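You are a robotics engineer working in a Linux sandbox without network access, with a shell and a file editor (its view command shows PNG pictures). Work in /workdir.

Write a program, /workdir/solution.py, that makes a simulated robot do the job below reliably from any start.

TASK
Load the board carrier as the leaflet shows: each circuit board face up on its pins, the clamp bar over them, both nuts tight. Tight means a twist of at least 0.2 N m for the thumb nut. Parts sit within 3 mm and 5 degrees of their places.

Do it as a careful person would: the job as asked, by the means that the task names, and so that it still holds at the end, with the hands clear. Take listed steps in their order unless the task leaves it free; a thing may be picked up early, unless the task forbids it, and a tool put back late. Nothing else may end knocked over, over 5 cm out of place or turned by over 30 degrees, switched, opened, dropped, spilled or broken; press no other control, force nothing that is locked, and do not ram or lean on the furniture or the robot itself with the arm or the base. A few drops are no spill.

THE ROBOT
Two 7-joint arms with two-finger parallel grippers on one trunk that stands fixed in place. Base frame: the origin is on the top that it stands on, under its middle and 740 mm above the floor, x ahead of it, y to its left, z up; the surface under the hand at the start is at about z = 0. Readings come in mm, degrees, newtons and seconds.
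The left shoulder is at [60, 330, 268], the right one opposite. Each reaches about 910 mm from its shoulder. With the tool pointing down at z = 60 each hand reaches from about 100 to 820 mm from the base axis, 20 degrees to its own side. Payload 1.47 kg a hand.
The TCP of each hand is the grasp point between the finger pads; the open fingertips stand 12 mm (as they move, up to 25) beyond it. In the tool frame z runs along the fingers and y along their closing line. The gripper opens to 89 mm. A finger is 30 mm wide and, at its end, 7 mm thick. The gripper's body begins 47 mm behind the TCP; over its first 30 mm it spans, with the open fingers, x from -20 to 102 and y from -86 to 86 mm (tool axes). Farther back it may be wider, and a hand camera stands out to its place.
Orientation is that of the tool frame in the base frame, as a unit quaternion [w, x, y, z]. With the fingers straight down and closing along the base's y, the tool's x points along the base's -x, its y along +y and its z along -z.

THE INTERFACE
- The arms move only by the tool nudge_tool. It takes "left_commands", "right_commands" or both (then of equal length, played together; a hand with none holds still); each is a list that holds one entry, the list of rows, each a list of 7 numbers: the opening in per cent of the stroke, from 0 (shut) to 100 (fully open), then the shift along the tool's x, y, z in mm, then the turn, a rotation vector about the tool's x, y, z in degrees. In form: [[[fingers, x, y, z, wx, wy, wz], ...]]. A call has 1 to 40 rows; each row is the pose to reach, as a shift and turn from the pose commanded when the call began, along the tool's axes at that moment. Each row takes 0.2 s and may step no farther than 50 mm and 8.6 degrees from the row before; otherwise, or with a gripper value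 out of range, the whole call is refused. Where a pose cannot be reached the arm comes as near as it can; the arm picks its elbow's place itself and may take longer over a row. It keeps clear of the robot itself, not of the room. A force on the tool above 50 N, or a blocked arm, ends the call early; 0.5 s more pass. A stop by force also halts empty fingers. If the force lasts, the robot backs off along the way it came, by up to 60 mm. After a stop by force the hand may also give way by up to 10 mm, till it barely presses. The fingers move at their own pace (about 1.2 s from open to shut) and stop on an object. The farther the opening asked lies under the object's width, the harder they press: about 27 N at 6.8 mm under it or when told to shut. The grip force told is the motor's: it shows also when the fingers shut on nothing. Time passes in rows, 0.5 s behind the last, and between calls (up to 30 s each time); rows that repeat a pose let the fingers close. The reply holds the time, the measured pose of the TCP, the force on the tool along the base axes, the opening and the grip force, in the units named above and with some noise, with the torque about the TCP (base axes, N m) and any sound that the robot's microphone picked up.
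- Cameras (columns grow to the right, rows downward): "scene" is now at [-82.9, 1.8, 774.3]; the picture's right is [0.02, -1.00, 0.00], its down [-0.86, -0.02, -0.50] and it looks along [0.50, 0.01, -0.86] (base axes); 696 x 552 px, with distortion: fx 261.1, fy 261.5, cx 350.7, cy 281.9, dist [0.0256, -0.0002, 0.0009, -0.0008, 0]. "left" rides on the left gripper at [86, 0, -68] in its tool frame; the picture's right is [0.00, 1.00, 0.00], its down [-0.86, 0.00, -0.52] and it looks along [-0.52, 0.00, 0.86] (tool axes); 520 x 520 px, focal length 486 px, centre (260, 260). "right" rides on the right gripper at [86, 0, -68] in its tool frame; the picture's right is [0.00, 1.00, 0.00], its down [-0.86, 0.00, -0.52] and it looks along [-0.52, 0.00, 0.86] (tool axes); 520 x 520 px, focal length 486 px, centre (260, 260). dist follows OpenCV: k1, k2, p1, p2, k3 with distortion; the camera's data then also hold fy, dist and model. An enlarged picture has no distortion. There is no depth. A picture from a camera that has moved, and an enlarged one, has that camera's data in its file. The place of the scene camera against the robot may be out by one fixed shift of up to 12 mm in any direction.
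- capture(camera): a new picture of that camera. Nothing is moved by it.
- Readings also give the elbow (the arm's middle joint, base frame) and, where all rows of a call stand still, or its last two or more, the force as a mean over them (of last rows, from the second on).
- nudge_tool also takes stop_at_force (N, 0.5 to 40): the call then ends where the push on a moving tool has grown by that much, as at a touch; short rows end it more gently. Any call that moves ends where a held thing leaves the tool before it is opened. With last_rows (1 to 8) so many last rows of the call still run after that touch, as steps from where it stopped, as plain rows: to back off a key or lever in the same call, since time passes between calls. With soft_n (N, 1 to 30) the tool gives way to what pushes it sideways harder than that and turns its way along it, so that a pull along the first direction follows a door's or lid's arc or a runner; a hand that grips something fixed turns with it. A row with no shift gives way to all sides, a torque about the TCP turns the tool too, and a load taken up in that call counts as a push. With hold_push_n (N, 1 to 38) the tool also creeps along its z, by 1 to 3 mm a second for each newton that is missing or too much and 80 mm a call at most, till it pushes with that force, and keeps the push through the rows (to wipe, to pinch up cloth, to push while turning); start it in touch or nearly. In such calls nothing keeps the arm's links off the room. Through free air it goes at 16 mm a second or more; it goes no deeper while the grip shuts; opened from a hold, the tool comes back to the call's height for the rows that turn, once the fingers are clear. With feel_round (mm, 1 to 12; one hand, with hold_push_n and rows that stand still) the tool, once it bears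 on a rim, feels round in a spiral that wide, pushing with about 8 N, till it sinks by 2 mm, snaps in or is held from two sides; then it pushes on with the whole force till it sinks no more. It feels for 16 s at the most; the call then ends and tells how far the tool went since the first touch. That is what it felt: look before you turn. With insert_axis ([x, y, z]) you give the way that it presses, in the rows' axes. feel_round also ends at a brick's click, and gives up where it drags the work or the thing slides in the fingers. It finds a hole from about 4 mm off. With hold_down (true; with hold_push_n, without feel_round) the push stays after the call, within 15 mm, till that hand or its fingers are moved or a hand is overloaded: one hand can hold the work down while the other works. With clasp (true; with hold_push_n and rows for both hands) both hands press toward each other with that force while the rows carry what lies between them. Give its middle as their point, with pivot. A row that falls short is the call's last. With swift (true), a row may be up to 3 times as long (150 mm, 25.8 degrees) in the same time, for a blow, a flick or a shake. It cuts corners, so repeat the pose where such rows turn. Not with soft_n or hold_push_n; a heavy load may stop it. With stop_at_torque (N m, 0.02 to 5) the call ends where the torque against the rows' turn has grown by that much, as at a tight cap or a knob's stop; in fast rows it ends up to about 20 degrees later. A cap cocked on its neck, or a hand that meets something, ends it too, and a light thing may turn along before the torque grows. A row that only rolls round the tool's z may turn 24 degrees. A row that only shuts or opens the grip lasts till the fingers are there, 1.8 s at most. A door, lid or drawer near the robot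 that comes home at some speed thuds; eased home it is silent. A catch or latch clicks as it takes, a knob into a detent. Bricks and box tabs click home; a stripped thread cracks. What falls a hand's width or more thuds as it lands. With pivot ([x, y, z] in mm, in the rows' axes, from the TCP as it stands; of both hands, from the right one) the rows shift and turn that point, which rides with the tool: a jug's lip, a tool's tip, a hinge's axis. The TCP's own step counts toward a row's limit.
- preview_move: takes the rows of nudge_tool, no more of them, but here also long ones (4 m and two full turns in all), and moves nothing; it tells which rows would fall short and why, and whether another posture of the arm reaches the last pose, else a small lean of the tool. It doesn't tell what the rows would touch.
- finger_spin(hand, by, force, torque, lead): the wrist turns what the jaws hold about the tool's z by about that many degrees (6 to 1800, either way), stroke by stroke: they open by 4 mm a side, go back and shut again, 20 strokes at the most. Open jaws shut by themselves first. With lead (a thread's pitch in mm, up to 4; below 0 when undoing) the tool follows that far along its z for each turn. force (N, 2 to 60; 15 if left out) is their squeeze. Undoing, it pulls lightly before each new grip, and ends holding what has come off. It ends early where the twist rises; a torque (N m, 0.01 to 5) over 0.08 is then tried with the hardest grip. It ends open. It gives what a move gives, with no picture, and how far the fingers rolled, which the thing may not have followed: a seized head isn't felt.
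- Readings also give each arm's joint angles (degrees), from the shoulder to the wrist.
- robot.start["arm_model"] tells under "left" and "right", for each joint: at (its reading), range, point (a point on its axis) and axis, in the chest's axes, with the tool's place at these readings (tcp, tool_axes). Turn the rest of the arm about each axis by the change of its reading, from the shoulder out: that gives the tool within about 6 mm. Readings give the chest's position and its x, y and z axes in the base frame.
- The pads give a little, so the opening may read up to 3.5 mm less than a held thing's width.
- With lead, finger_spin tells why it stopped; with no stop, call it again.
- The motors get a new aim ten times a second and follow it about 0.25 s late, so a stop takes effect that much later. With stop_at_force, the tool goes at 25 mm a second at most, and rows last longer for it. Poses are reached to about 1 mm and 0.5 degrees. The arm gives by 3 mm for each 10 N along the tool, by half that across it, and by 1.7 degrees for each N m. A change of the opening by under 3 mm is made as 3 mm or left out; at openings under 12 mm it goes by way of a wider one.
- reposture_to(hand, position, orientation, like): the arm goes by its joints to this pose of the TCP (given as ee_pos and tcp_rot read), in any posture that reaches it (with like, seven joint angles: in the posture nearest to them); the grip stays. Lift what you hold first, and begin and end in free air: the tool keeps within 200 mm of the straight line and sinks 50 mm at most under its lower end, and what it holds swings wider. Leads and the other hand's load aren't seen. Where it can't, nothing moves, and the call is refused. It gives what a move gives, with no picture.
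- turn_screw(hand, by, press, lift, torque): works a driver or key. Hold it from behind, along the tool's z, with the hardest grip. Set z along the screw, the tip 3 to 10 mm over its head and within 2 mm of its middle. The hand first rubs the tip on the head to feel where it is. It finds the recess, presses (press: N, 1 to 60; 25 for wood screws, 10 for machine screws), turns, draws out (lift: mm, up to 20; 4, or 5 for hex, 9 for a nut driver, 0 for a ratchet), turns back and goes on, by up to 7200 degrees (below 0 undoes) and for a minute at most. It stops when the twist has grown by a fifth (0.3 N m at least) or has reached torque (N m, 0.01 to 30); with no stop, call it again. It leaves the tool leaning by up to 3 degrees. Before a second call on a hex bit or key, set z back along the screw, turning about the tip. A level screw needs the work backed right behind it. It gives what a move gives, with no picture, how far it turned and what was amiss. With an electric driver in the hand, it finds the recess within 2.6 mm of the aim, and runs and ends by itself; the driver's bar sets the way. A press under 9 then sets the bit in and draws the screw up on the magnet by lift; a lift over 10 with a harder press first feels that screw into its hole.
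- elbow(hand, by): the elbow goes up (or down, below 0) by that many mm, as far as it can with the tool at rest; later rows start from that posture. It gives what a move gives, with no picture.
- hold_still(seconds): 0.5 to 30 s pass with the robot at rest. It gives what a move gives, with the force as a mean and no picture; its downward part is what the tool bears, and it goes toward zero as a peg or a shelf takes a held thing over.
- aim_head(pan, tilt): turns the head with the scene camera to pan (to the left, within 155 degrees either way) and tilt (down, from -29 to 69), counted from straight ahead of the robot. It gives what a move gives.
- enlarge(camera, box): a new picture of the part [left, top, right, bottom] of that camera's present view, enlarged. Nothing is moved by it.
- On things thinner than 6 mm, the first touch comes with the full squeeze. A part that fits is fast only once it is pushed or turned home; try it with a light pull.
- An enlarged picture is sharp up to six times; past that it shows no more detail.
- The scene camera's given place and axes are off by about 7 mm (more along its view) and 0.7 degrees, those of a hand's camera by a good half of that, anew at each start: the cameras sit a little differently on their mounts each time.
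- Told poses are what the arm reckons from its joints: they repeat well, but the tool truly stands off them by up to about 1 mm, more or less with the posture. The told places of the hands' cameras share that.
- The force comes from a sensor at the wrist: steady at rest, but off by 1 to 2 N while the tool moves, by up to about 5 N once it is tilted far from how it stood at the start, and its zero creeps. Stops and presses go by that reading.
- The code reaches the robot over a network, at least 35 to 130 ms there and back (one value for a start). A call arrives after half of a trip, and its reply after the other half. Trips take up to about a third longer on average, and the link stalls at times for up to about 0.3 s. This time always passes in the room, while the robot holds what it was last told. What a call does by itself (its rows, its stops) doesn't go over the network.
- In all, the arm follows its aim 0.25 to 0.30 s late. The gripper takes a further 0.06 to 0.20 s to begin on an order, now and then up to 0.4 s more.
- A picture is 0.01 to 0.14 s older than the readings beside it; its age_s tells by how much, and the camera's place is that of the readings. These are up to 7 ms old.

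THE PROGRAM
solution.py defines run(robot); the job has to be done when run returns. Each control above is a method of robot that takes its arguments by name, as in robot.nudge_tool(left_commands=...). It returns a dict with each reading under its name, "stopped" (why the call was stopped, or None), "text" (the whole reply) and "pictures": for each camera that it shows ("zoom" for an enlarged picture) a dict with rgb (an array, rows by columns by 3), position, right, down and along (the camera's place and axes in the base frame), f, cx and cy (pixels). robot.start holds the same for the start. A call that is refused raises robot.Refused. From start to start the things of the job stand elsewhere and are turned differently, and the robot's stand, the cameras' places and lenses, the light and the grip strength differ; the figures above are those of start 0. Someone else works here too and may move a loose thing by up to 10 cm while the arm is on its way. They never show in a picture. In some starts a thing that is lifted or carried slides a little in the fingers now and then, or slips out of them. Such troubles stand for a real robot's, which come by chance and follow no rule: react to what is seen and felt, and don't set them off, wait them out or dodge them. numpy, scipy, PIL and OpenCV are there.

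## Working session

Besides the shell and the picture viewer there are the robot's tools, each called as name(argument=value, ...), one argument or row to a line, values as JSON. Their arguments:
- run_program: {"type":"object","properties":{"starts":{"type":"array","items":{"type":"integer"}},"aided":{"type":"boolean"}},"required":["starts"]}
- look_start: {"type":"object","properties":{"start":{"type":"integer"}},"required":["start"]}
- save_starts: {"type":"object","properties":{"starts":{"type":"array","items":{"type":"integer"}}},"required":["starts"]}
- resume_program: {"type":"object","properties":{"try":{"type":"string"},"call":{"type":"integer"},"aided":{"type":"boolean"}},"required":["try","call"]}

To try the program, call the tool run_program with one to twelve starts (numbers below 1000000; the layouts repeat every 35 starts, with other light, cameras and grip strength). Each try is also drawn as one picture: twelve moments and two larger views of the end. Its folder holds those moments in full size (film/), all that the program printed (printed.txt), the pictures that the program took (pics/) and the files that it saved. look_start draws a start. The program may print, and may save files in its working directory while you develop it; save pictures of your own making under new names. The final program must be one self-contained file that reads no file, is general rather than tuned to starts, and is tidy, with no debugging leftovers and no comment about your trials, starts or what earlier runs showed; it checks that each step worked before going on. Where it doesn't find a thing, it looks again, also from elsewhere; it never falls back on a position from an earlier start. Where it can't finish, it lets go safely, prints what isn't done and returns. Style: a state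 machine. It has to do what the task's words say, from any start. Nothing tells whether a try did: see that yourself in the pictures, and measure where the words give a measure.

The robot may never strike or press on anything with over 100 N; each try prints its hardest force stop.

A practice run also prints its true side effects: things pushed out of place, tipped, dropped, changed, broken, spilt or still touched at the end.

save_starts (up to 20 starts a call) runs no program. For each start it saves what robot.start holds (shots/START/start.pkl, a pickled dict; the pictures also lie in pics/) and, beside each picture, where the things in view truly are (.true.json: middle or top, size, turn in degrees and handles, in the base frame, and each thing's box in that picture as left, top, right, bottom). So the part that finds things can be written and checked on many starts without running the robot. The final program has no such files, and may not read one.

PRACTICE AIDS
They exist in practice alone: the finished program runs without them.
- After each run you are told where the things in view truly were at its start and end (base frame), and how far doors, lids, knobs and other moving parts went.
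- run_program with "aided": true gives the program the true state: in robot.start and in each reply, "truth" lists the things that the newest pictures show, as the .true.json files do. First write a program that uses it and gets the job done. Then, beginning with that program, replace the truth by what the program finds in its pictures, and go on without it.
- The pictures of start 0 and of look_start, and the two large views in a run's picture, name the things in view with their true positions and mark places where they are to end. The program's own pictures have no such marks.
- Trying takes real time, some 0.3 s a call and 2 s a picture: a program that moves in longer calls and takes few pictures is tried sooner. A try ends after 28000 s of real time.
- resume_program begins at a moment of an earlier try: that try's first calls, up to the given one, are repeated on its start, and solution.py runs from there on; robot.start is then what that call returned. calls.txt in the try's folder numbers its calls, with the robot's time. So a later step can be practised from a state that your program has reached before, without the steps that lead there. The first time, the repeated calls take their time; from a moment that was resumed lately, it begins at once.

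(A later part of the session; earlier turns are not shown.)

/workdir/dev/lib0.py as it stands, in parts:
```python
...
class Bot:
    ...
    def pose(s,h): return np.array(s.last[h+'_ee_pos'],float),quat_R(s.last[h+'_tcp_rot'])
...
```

View /workdir/v.png

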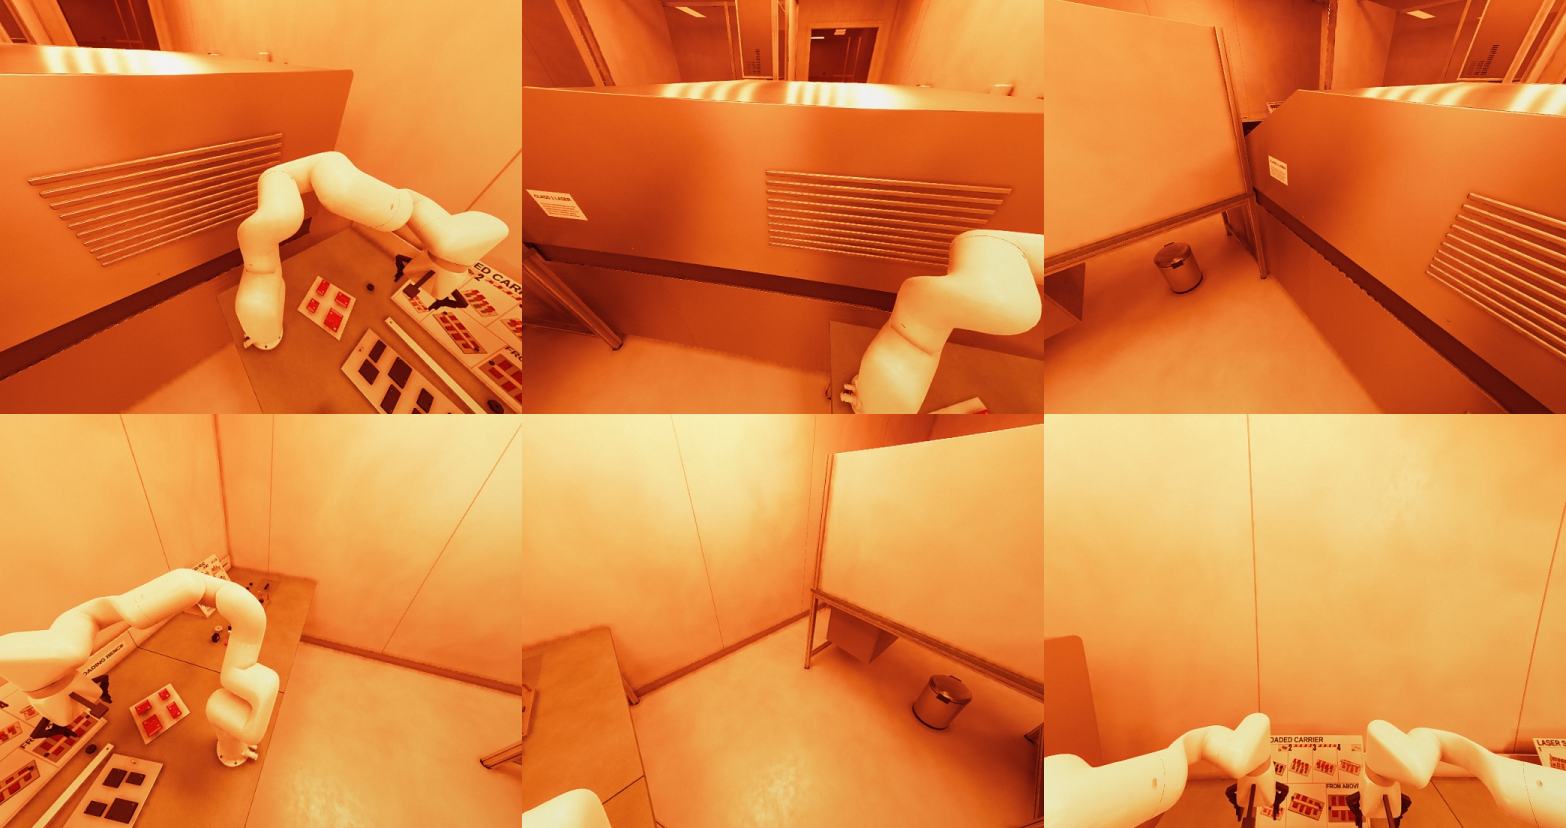

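```bash
cd /workdir; cat > dev/ortho.py <<'E'
import numpy as np, cv2, pickle
def proj(pic,P):
    d=np.asarray(P,float)-pic['position']
    z=d@pic['along']; x=d@pic['right']/z; y=d@pic['down']/z
    if 'dist' in pic:
        k1,k2,p1,p2,k3=pic['dist']; r2=x*x+y*y; g=1+k1*r2+k2*r2*r2+k3*r2**3
        x,y=x*g+2*p1*x*y+p2*(r2+2*x*x), y*g+p1*(r2+2*y*y)+2*p2*x*y
    return np.stack([pic['f']*x+pic['cx'],pic.get('fy',pic['f'])*y+pic['cy']],-1)
def ortho(pic,c,yaw,z,w,h,s):
    a=np.radians(yaw); u=np.array([np.cos(a),np.sin(a),0]); v=np.array([-np.sin(a),np.cos(a),0])
    U,V=np.meshgrid((np.arange(int(w*s))+.5)/s-w/2,h/2-(np.arange(int(h*s))+.5)/s)
    P=np.array([c[0],c[1],z])+U[...,None]*u+V[...,None]*v
    q=(proj(pic,P)-.5).astype(np.float32)
    return cv2.remap(pic['rgb'],q[...,0],q[...,1],cv2.INTER_CUBIC)
def load(n): return pickle.load(open(n+'.pkl','rb'))
E
python3 - <<'E'
import sys; sys.path.insert(0,'/workdir/dev')
from ortho import *
D='/workdir/runs/005_start0/'
def mos(n,c,yaw,z,w,h,s):
    out=ortho(load(D+n)['pic'],c,yaw,z,w,h,s)
    for i in range(4):
        o=ortho(load(D+n+'_z%d'%i)['pic'],c,yaw,z,w,h,s); m=cv2.erode((o.sum(-1)>0).astype(np.uint8),np.ones((7,7)))>0; out[m]=o[m]
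    return out
a=mos('r0',[407,-347],-117,16.6,180,200,4);b=mos('l0',[323,284],-68,16.6,180,200,4)
cv2.imwrite('/workdir/v.png',np.hstack([b,a])[...,::-1])
cv2.imwrite('/workdir/v2.png',mos('c0',[325,-30],-81,16,340,200,4)[...,::-1])
print(load(D+'r0')['truth'])
E
```

```text
[{'name': 'board carrier', 'centre': [325.0, -30.0, 20.0], 'size': [320.0, 184.0, 41.0], 'yaw': -81.0, 'tilt': 0, 'foot_top_z': [0.0, 41.0]}, {'name': 'narrow circuit board', 'centre': [352.0, 340.0, 16.0], 'size': [34.0, 72.0, 2.0], 'yaw': -68.0, 'tilt': 0, 'foot_top_z': [15.0, 17.0]}, {'name': 'large circuit board', 'centre': [384.0, -288.0, 16.0], 'size': [50.0, 72.0, 2.0], 'yaw': -117.0, 'tilt': 0, 'foot_top_z': [15.0, 17.0]}, {'name': 'small circuit board', 'centre': [263.0, 305.0, 16.0], 'size': [34.0, 50.0, 2.0], 'yaw': -68.0, 'tilt': 0, 'foot_top_z': [15.0, 17.0]}, {'name': 'square circuit board', 'centre': [383.0, 262.0, 16.0], 'size': [50.0, 50.0, 2.0], 'yaw': -68.0, 'tilt': 0, 'foot_top_z': [15.0, 17.0]}, {'name': 'square circuit board', 'centre': [469.0, -331.0, 16.0], 'size': [50.0, 50.0, 2.0], 'yaw': 63.0, 'tilt': 0, 'foot_top_z': [15.0, 17.0]}, {'name': 'narrow circuit board', 'centre': [345.0, -362.0, 16.0], 'size': [34.0, 72.0, 2.0], 'yaw': 63.0, 'tilt': 0, 'foot_top_z': [15.0, 17.0]}, {'name': 'large circuit board', 'centre': [294.0, 227.0, 16.0], 'size': [50.0, 72.0, 2.0], 'yaw': 112.0, 'tilt': 0, 'foot_top_z': [15.0, 17.0]}, {'name': 'small circuit board', 'centre': [431.0, -406.0, 16.0], 'size': [34.0, 50.0, 2.0], 'yaw': 63.0, 'tilt': 0, 'foot_top_z': [15.0, 17.0]}, {'name': 'clamp bar', 'centre': [473.0, -31.0, 6.0], 'size': [320.0, 28.0, 12.0], 'yaw': -91.0, 'tilt': 0, 'foot_top_z': [0.0, 12.0]}, {'name': 'thumb nut', 'centre': [532.0, 242.0, 9.0], 'size': [27.0, 27.0, 18.0],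 'yaw': 94.0, 'tilt': 0, 'foot_top_z': [0.0, 18.0]}, {'name': 'thumb nut', 'centre': [523.0, -158.0, 9.0], 'size': [27.0, 27.0, 18.0], 'yaw': -129.0, 'tilt': 0, 'foot_top_z': [0.0, 18.0]}, {'name': 'board rest', 'centre': [407.0, -347.0, 8.0], 'size': [170.0, 190.0, 15.0], 'yaw': -117.0, 'tilt': 0, 'foot_top_z': [0.0, 15.0]}, {'name': 'board rest', 'centre': [323.0, 284.0, 8.0], 'size': [170.0, 190.0, 15.0], 'yaw': -68.0, 'tilt': 0, 'foot_top_z': [0.0, 15.0]}, {'name': 'leaflet', 'centre': [662.0, -39.0, 133.0], 'size': [420.0, 193.0, 265.0], 'yaw': -91.0, 'tilt': 0, 'foot_top_z': [0.0, 265.0]}]
```

View /workdir/v.png

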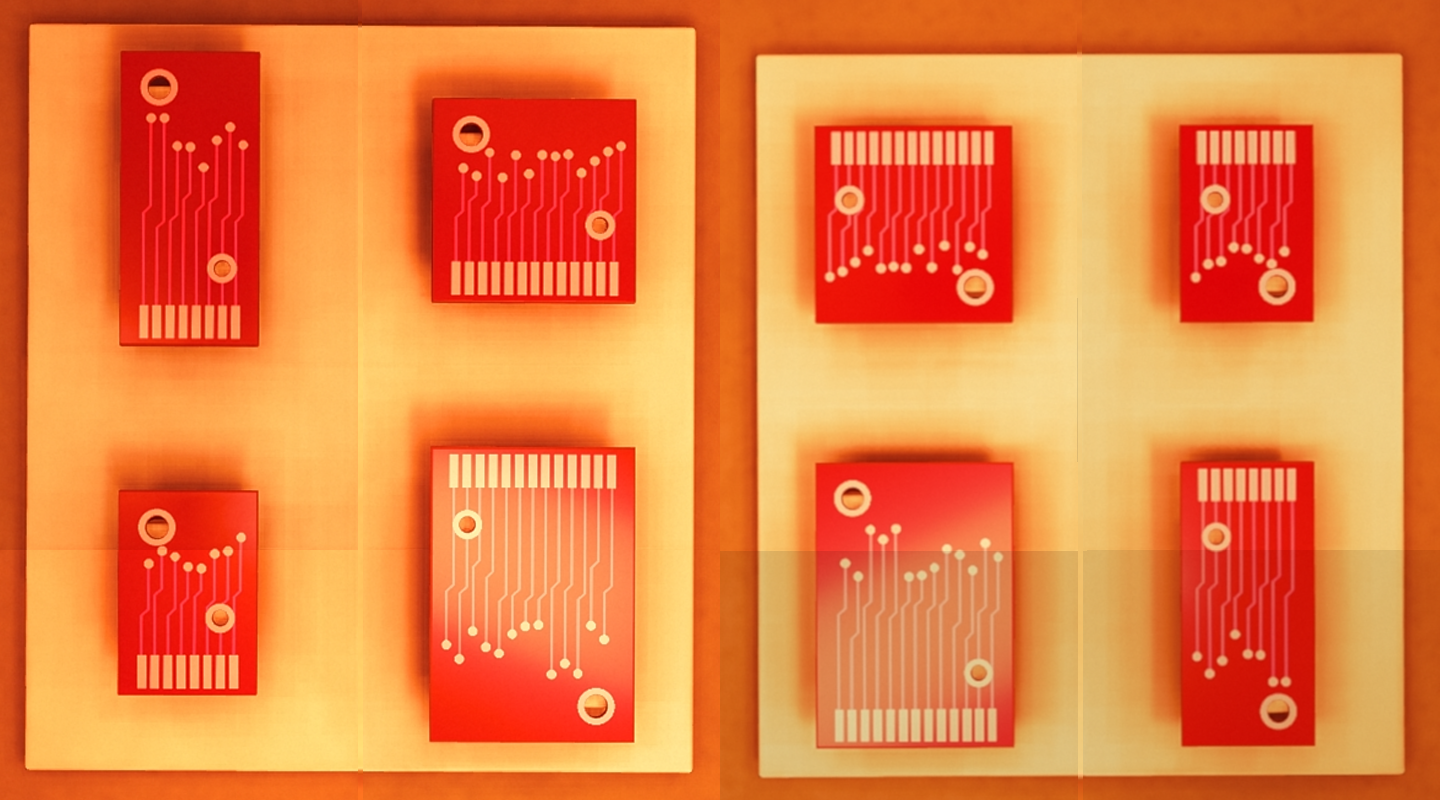

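View /workdir/v2.png

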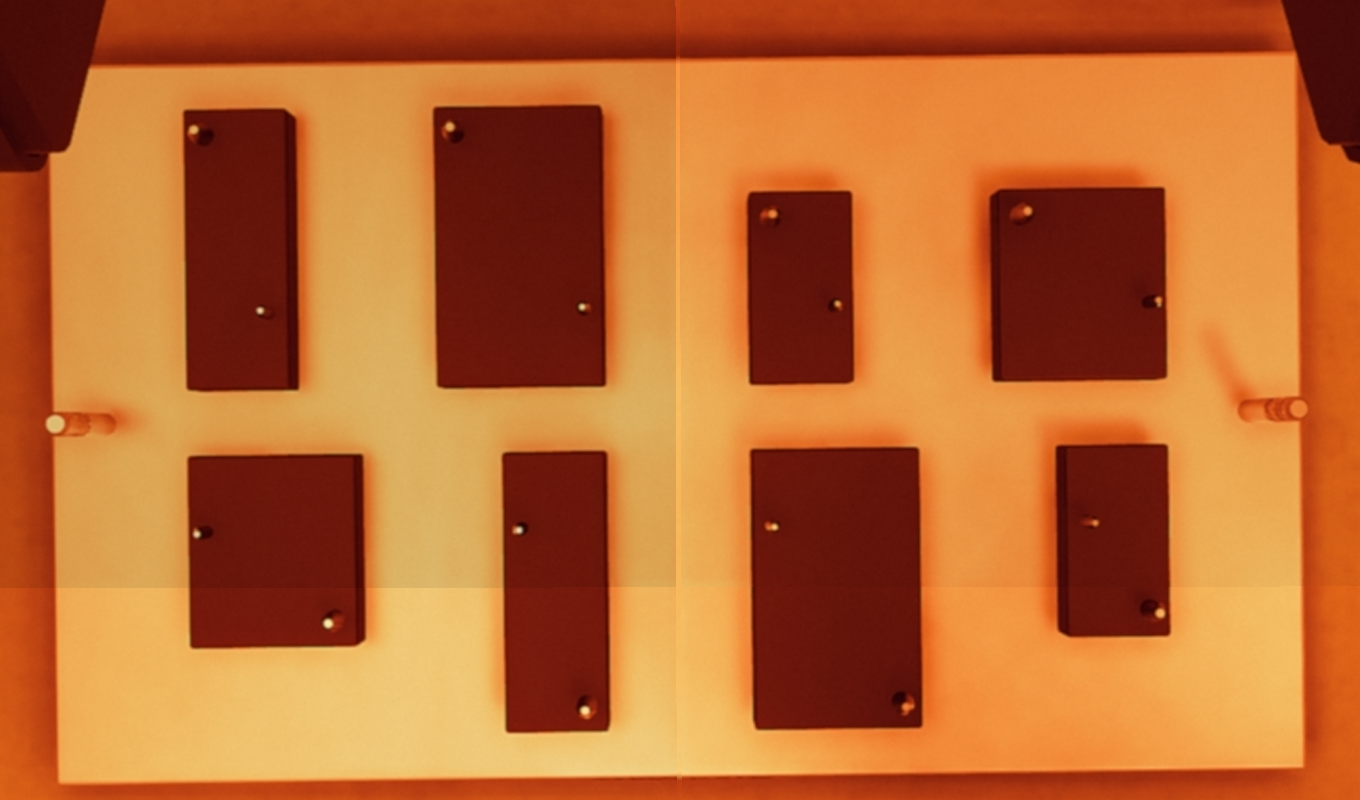

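```bash
cd /workdir; python3 - <<'E'
import pickle,numpy as np
for s in range(0,35,3):
    d=pickle.load(open(f'shots/{s}/start.pkl','rb'))
    print(s,[(c,p['f'],p['cx'],p['cy'],p.get('dist'),p['rgb'].shape[:2]) for c,p in d['pictures'].items() if c!='scene'], d['pictures']['scene']['position'])
E
cat > dev/ba.py <<'E'
import sys; sys.path.insert(0,'/workdir/dev')
from ortho import *
from scipy.spatial.transform import Rotation as Rot
from scipy.optimize import least_squares
from scipy.ndimage import map_coordinates
np.set_printoptions(precision=2,suppress=True,linewidth=160)
D='/workdir/runs/005_start0/'
def corr(pic,c):
    R=np.c_[pic['right'],pic['down'],pic['along']]
    q=dict(pic); q['position']=pic['position']+R@c[:3]; R=R@Rot.from_rotvec(np.radians(c[3:6])).as_matrix()
    q['right'],q['down'],q['along']=R.T; return q
def W(pose,P):
    return P@Rot.from_euler('z',pose[2],degrees=True).as_matrix().T+[pose[0],pose[1],0]
def box(c,w,l,z0,z1,camxy,n=10):
    P=[];N=[];T=[]
    s=np.linspace(-.42,.42,n)
    for nx,ny in((1,0),(-1,0),(0,1),(0,-1)):
        mid=np.array([c[0]+nx*w/2,c[1]+ny*l/2]); t=np.array([-ny,nx]); L=l if nx else w
        z=z0 if (camxy-mid)@[nx,ny]>0 else z1
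        for k in s: P.append([*(mid+t*L*k),z]);N.append([nx,ny,0]);T.append([*t,0])
    return np.array(P),np.array(N,float),np.array(T,float)
def find(pic,P,N,T,r,ch=1):
    p=proj(pic,P); t=proj(pic,P+.1*T)-p; t/=np.linalg.norm(t,axis=1)[:,None]
    n=np.c_[t[:,1],-t[:,0]]; n*=np.sign(((proj(pic,P+.1*N)-p)*n).sum(1))[:,None]
    s=np.arange(-r-1,r+1.01,.5); im=cv2.GaussianBlur(pic['rgb'][...,ch].astype(np.float32),(0,0),.7)
    prof=0
    for k in(-1.5,0,1.5):
        q=p[:,None]+s[None,:,None]*n[:,None]+k*t[:,None]-.5
        prof=prof+map_coordinates(im,[q[...,1],q[...,0]],order=1,cval=np.nan)/3
    g=prof[:,2:]-prof[:,:-2]; ok=np.isfinite(g).all(1); g=np.nan_to_num(g)
    i=g[:,1:-1].argmax(1)+1; a=np.arange(len(p)); gm,g0,gp=g[a,i-1],g[a,i],g[a,i+1]
    off=s[1:-1][i]+.5*np.clip(.5*(gm-gp)/np.minimum(gm-2*g0+gp,-1e-6),-1,1)
    return p+off[:,None]*n,n,ok&(g0>8)
if __name__=='__main__':
    names=['c0','c1','c2','c3','c4','c5','c7','stud','pin']+['c%d_z%d'%(a,b) for a in range(3) for b in range(4)]
    pics=[load(D+n)['pic'] for n in names]
    B=[(34,72),(50,72),(34,50),(50,50),(50,50),(34,72),(50,72),(34,50)]
    cen=[(-109,43),(-39,43),(31,32),(101,32),(-101,-32),(-31,-43),(39,-43),(109,-32)]
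    x=np.r_[np.zeros(6),325,-30,-81,8,2,8,18,np.ravel(cen),np.zeros(6*9)]
    grp=[0,1,2,3,4,5,6,7,8]+[0]*4+[1]*4+[2]*4
    def model(x,k,cam):
        c=Rot.from_euler('z',-x[8],degrees=True).apply(cam-[x[6],x[7],0])[:2]
        L=[box(x[13+2*i:15+2*i],B[i][0]-x[9],B[i][1]-x[10],x[11],x[12],c) for i in range(8)]
        P,N,T=[np.vstack(a) for a in zip(*L)]
        return W(x[6:9],P),W([0,0,x[8]],N),W([0,0,x[8]],T)
    def cam(x,k): return corr(pics[k],x[:6]+x[29+6*grp[k]:35+6*grp[k]])
    for r in(14,9,5,3,2,2):
        obs=[find(cam(x,k),*model(x,k,pics[k]['position']),r*pics[k]['f']/486) for k in range(len(pics))]
        def res(x):
            o=[(((proj(cam(x,k),model(x,k,pics[k]['position'])[0])-q)*n).sum(1))[ok] for k,(q,n,ok) in enumerate(obs)]
            v=x[29:].reshape(-1,6)/[.4,.4,.4,.05,.05,.05]*.3
            return np.r_[np.concatenate(o),v.ravel(),x[13:29:2].sum()*10,x[14:29:2].sum()*10,(x[14]-x[26])*0, (x[14]+x[24]-x[16]-x[26])*0+ (x[14]-x[16]+x[18]-x[20]+x[24]-x[26])*10]
        s=least_squares(res,x,loss='soft_l1',f_scale=.3,max_nfev=8); x=s.x
        print(r,np.median(abs(s.fun)),x[:13])
    print(x[13:29].reshape(-1,2)); print(x[29:].reshape(-1,6))
    pickle.dump((x,names,grp),open('/workdir/dev/ba.pkl','wb'))
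E
time python3 dev/ba.py
```

```text
0 [('right', 486.5, 260.0, 260.0, None, (520, 520)), ('left', 486.5, 260.0, 260.0, None, (520, 520))] [-82.9   1.8 774.3]
3 [('right', 486.5, 260.0, 260.0, None, (520, 520)), ('left', 486.5, 260.0, 260.0, None, (520, 520))] [-83.6 -22.6 777. ]
6 [('right', 486.5, 260.0, 260.0, None, (520, 520)), ('left', 486.5, 260.0, 260.0, None, (520, 520))] [-89.8  -1.4 768.5]
9 [('right', 486.5, 260.0, 260.0, None, (520, 520)), ('left', 486.5, 260.0, 260.0, None, (520, 520))] [-89.5  -2.3 768.8]
12 [('right', 486.5, 260.0, 260.0, None, (520, 520)), ('left', 486.5, 260.0, 260.0, None, (520, 520))] [-81.8   1.4 775.4]
15 [('right', 486.5, 260.0, 260.0, None, (520, 520)), ('left', 486.5, 260.0, 260.0, None, (520, 520))] [-88.9   2.7 769.2]
18 [('right', 486.5, 260.0, 260.0, None, (520, 520)), ('left', 486.5, 260.0, 260.0, None, (520, 520))] [-90.3  22.7 771.1]
21 [('right', 486.5, 260.0, 260.0, None, (520, 520)), ('left', 486.5, 260.0, 260.0, None, (520, 520))] [-85.   -1.  772.6]
24 [('right', 486.5, 260.0, 260.0, None, (520, 520)), ('left', 486.5, 260.0, 260.0, None, (520, 520))] [-83.2   1.8 774.2]
27 [('right', 486.5, 260.0, 260.0, None, (520, 520)), ('left', 486.5, 260.0, 260.0, None, (520, 520))] [-89.7   9.  769.1]
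30 [('right', 486.5, 260.0, 260.0, None, (520, 520)), ('left', 486.5, 260.0, 260.0, None, (520, 520))] [-84.5   5.8 773.2]
33 [('right', 486.5, 260.0, 260.0, None, (520, 520)), ('left', 486.5, 260.0, 260.0, None, (520, 520))] [-86.4  -0.9 771.3]
14 0.5451025024564176 [  0.02   0.04  -0.01  -0.27  -0.01   0.24 325.   -30.01 -80.76   8.07   2.03   8.04  17.98]
9 0.3282939714884669 [  0.05   0.05  -0.02  -0.29   0.01   0.28 325.02 -30.02 -80.66   8.21   2.13   8.11  17.89]
5 0.16477319064663348 [  0.27   0.95  -0.12  -0.15  -0.03   0.15 325.19 -30.12 -80.44   8.48   2.42   7.88  17.73]
3 0.14206290458262394 [  2.14   4.51  -2.72   0.12  -0.29   0.37 325.19 -29.54 -80.73   8.46   2.4   10.99  20.76]
2 0.14267128494566847 [  2.04   4.44  -2.6    0.13  -0.28   0.35 325.21 -29.59 -80.71   8.46   2.41  10.88  20.66]
2 0.14253695492424434 [  2.06   4.48  -2.66   0.13  -0.28   0.35 325.2  -29.58 -80.72   8.46   2.4   10.93  20.7 ]
[[-109.1    43.02]
 [ -39.03   43.02]
 [  31.03   32.  ]
 [ 101.08   32.01]
 [-101.08  -32.  ]
 [ -31.03  -43.01]
 [  39.03  -43.03]
 [ 109.1   -32.02]]
[[-0.17 -0.39  0.25 -0.22 -0.02  0.07]
 [ 0.01  0.    0.21 -0.03 -0.02  0.03]
 [-0.1  -0.12  0.4   0.03 -0.03 -0.02]
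 [ 0.2   0.21  0.12 -0.03 -0.02  0.04]
 [ 0.21 -0.08 -0.32  0.03 -0.03  0.04]
 [-0.08  0.92 -0.57  0.06  0.02 -0.06]
 [-0.15  0.72 -0.69  0.01  0.   -0.04]
 [ 0.1  -0.22  0.14 -0.06  0.18  0.  ]
 [ 0.   -0.29 -0.01  0.06  0.07 -0.09]]
real	1m15.686s
user	1m18.150s
sys	0m0.176s
```

```bash
cd /workdir; cat > dev/ba2.py <<'E'
from ba import *
x,names,grp=pickle.load(open('/workdir/dev/ba.pkl','rb'))
def circ(c,r,z,sign,n=24):
    a=np.arange(n)*2*np.pi/n; N=np.c_[np.cos(a),np.sin(a),0*a]
    return np.array([*c,z])+r*N, N*sign, np.c_[-np.sin(a),np.cos(a),0*a]
pics=[corr(load(D+n)['pic'],x[:6]) for n in ['r0','r1']+['r%d_z%d'%(a,b) for a in range(2) for b in range(4)]]
for (w,l),pose in (((50,72),(384,-288,-117)),((50,50),(469,-331,63)),((34,72),(345,-362,63)),((34,50),(431,-406,63))):
  for sel in ([0,2,3,4,5],[1,6,7,8,9]):
    y=np.r_[pose,16.6, -(w/2-9),l/2-9,w/2-9,-(l/2-19),4.5,3.7,2.7,1.9]
    def model(y):
        L=[box((0,0),w,l,y[3],y[3],np.zeros(2)),circ(y[4:6],y[8],y[3],-1),circ(y[6:8],y[9],y[3],-1)]
        P,N,T=[np.vstack(a) for a in zip(*L)]
        return W(y[:3],P),W([0,0,y[2]],N),W([0,0,y[2]],T)
    for r in (4,3,2,1.5,1):
        obs=[find(pics[k],*model(y),r*pics[k]['f']/486) for k in sel]
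        f=lambda y:np.concatenate([(((proj(pics[k],model(y)[0])-q)*n).sum(1))[ok] for k,(q,n,ok) in zip(sel,obs)])
        s=least_squares(f,y,loss='soft_l1',f_scale=.3); y=s.x
    print(w,l,y[:10],np.median(abs(s.fun)), 'from edges',w/2+y[4],l/2-y[5],w/2-y[6],l/2+y[7])
# overlay of guesses
def draw(im,pic,P,col,S):
    q=(proj(pic,P)*S-.5)*16; cv2.polylines(im,[q.astype(np.int32)],True,col,1,cv2.LINE_AA,4)
out=[]
B=[(34,72),(50,72),(34,50),(50,50),(50,50),(34,72),(50,72),(34,50)]
for n,g in(('stud_z0',7),('pin_z0',8)):
    pic=corr(load(D+n)['pic'],x[:6]+x[29+6*g:35+6*g]); im=cv2.resize(pic['rgb'],None,fx=1.5,fy=1.5,interpolation=cv2.INTER_CUBIC)
    im=(255*(im/255.)**.7).astype(np.uint8)
    dz=.7
    for r,z in((3,10),(3,26),(3,40),(2,41)): draw(im,pic,W(x[6:9],circ((147,0),r,z+dz,1)[0]),(0,255,255),1.5)
    for i,(w,l) in enumerate(B):
        c=x[13+2*i:15+2*i]; s=np.sign(c[1])
        for h,rr in(((-(w/2-9),l/2-9),2.5),((w/2-9,-(l/2-19)),1.7)):
            for r,z in((rr,20),(rr,24),(.8,28)): draw(im,pic,W(x[6:9],circ(c+s*np.array(h),r,z+dz,1)[0]),(0,255,0),1.5)
    out.append(im)
cv2.imwrite('/workdir/v.png',np.hstack(out)[...,::-1])
E
cd dev; time python3 ba2.py
```

```text
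50 72 [ 385.87 -292.59 -117.37   33.08  -16.21   23.67   13.83  -18.02    4.36    3.43] 0.15594068383807386 from edges 8.7872049765108 12.334522117431188 11.167220348005085 17.984982908949622
50 72 [ 383.82 -288.2  -117.2    16.62  -16.24   27.23   15.36  -16.91    4.63    3.68] 0.20961954260236043 from edges 8.75982057899597 8.772292356264387 9.637990489149953 19.090761010657292
50 50 [ 469.44 -331.3    62.88   15.43  -15.49   15.99   16.21   -6.17    4.64    3.7 ] 0.13559870537133056 from edges 9.508690032075327 9.006821145693857 8.790886743653967 18.83447062666898
50 50 [ 468.39 -332.18   62.75   17.42  -14.92   15.45   16.6    -6.57    4.64    3.72] 0.13384812977638325 from edges 10.079544603288001 9.549068675246678 8.398010908624801 18.425273368676248
34 72 [ 345.43 -362.18   62.89   16.2    -7.74   27.32    7.78  -16.9     4.6     3.66] 0.14862099177169233 from edges 9.25798174410591 8.678510105173231 9.221884697361677 19.096938642991322
34 72 [ 345.61 -362.7    62.8    16.17   -7.27   26.96    8.29  -17.29    4.6     3.69] 0.14280454978085322 from edges 9.726750058947605 9.042392361112363 8.705664667111064 18.71290136323921
34 50 [ 431.   -406.33   62.83   15.12   -7.7    16.05    7.92   -6.15    4.64    3.72] 0.17557305053666605 from edges 9.296057709276724 8.950546985956077 9.083688275650722 18.849737946443703
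34 50 [ 430.1  -406.57   62.85   17.56   -7.27   15.41    8.22   -6.61    4.6     3.68] 0.1772829136039059 from edges 9.733934897259546 9.588662528217151 8.779105060045257 18.390248524821164
real	0m7.772s
user	0m7.728s
sys	0m0.188s
```

View /workdir/v.png

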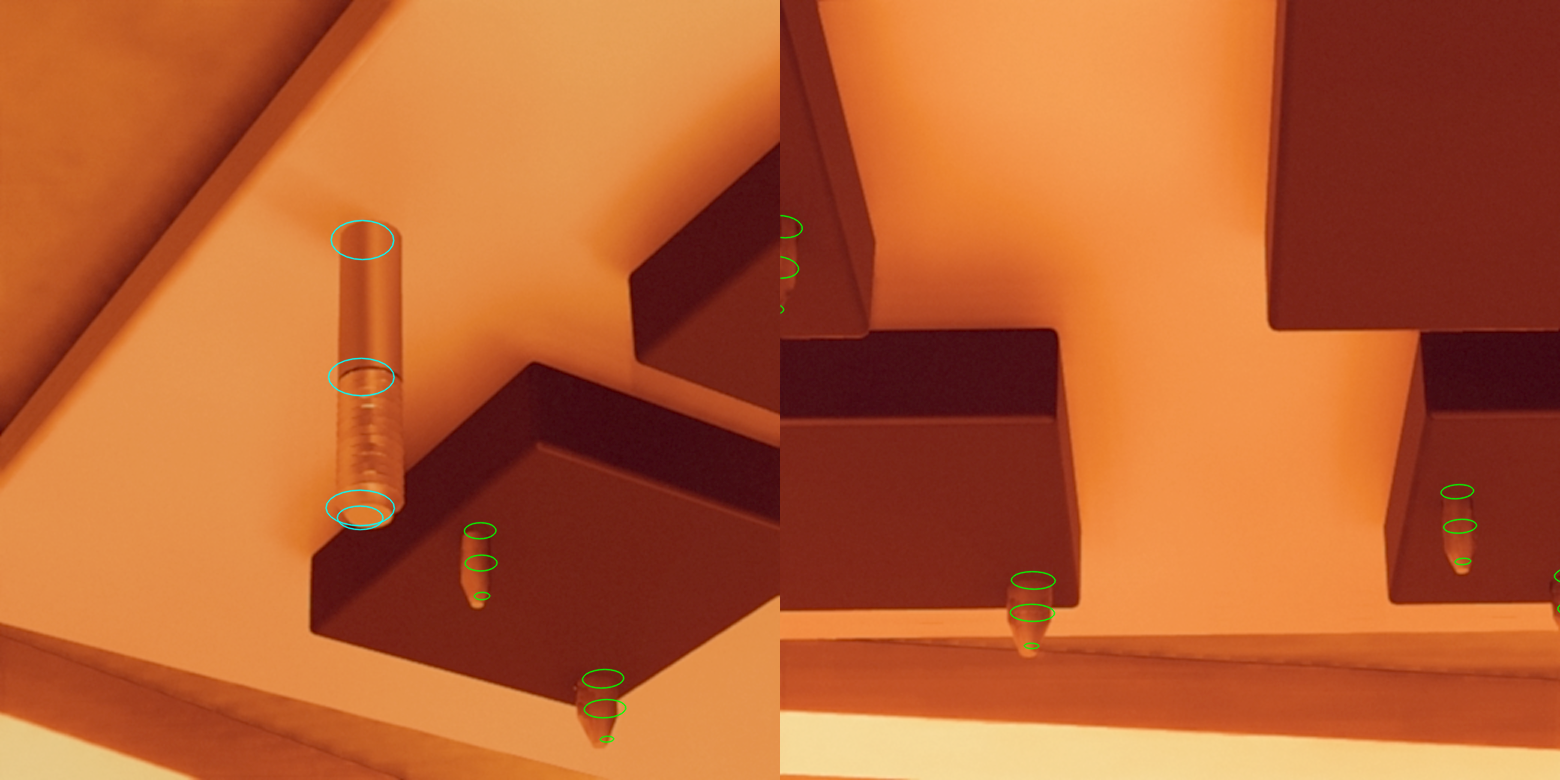

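```bash
cd /workdir
python3 - <<'E'
import sys; sys.path.insert(0,'/workdir/dev')
from ortho import *
out=[]
for s in (0,1,3,4,21,25):
    pic=pickle.load(open(f'/workdir/shots/{s}/start.pkl','rb'))['pictures']['scene']
    o=ortho(pic,(350,0),-90,0,1600,1000,.48)
    for y in range(-800,801,100): cv2.line(o,(int((800-y)*.48),0),(int((800-y)*.48),480),(0,255,255) if y%500==0 else (0,120,120),1)
    for x in range(-100,850,100): cv2.line(o,(0,int((850-x)*.48)),(768,int((850-x)*.48)),(0,255,255) if x%500==0 else (0,120,120),1)
    cv2.putText(o,str(s),(10,30),0,1,(255,255,255),2)
    out.append(o)
cv2.imwrite('/workdir/v.png',np.vstack([np.hstack(out[i:i+2]) for i in (0,2,4)])[...,::-1])
E
```

```text
(no output)
```

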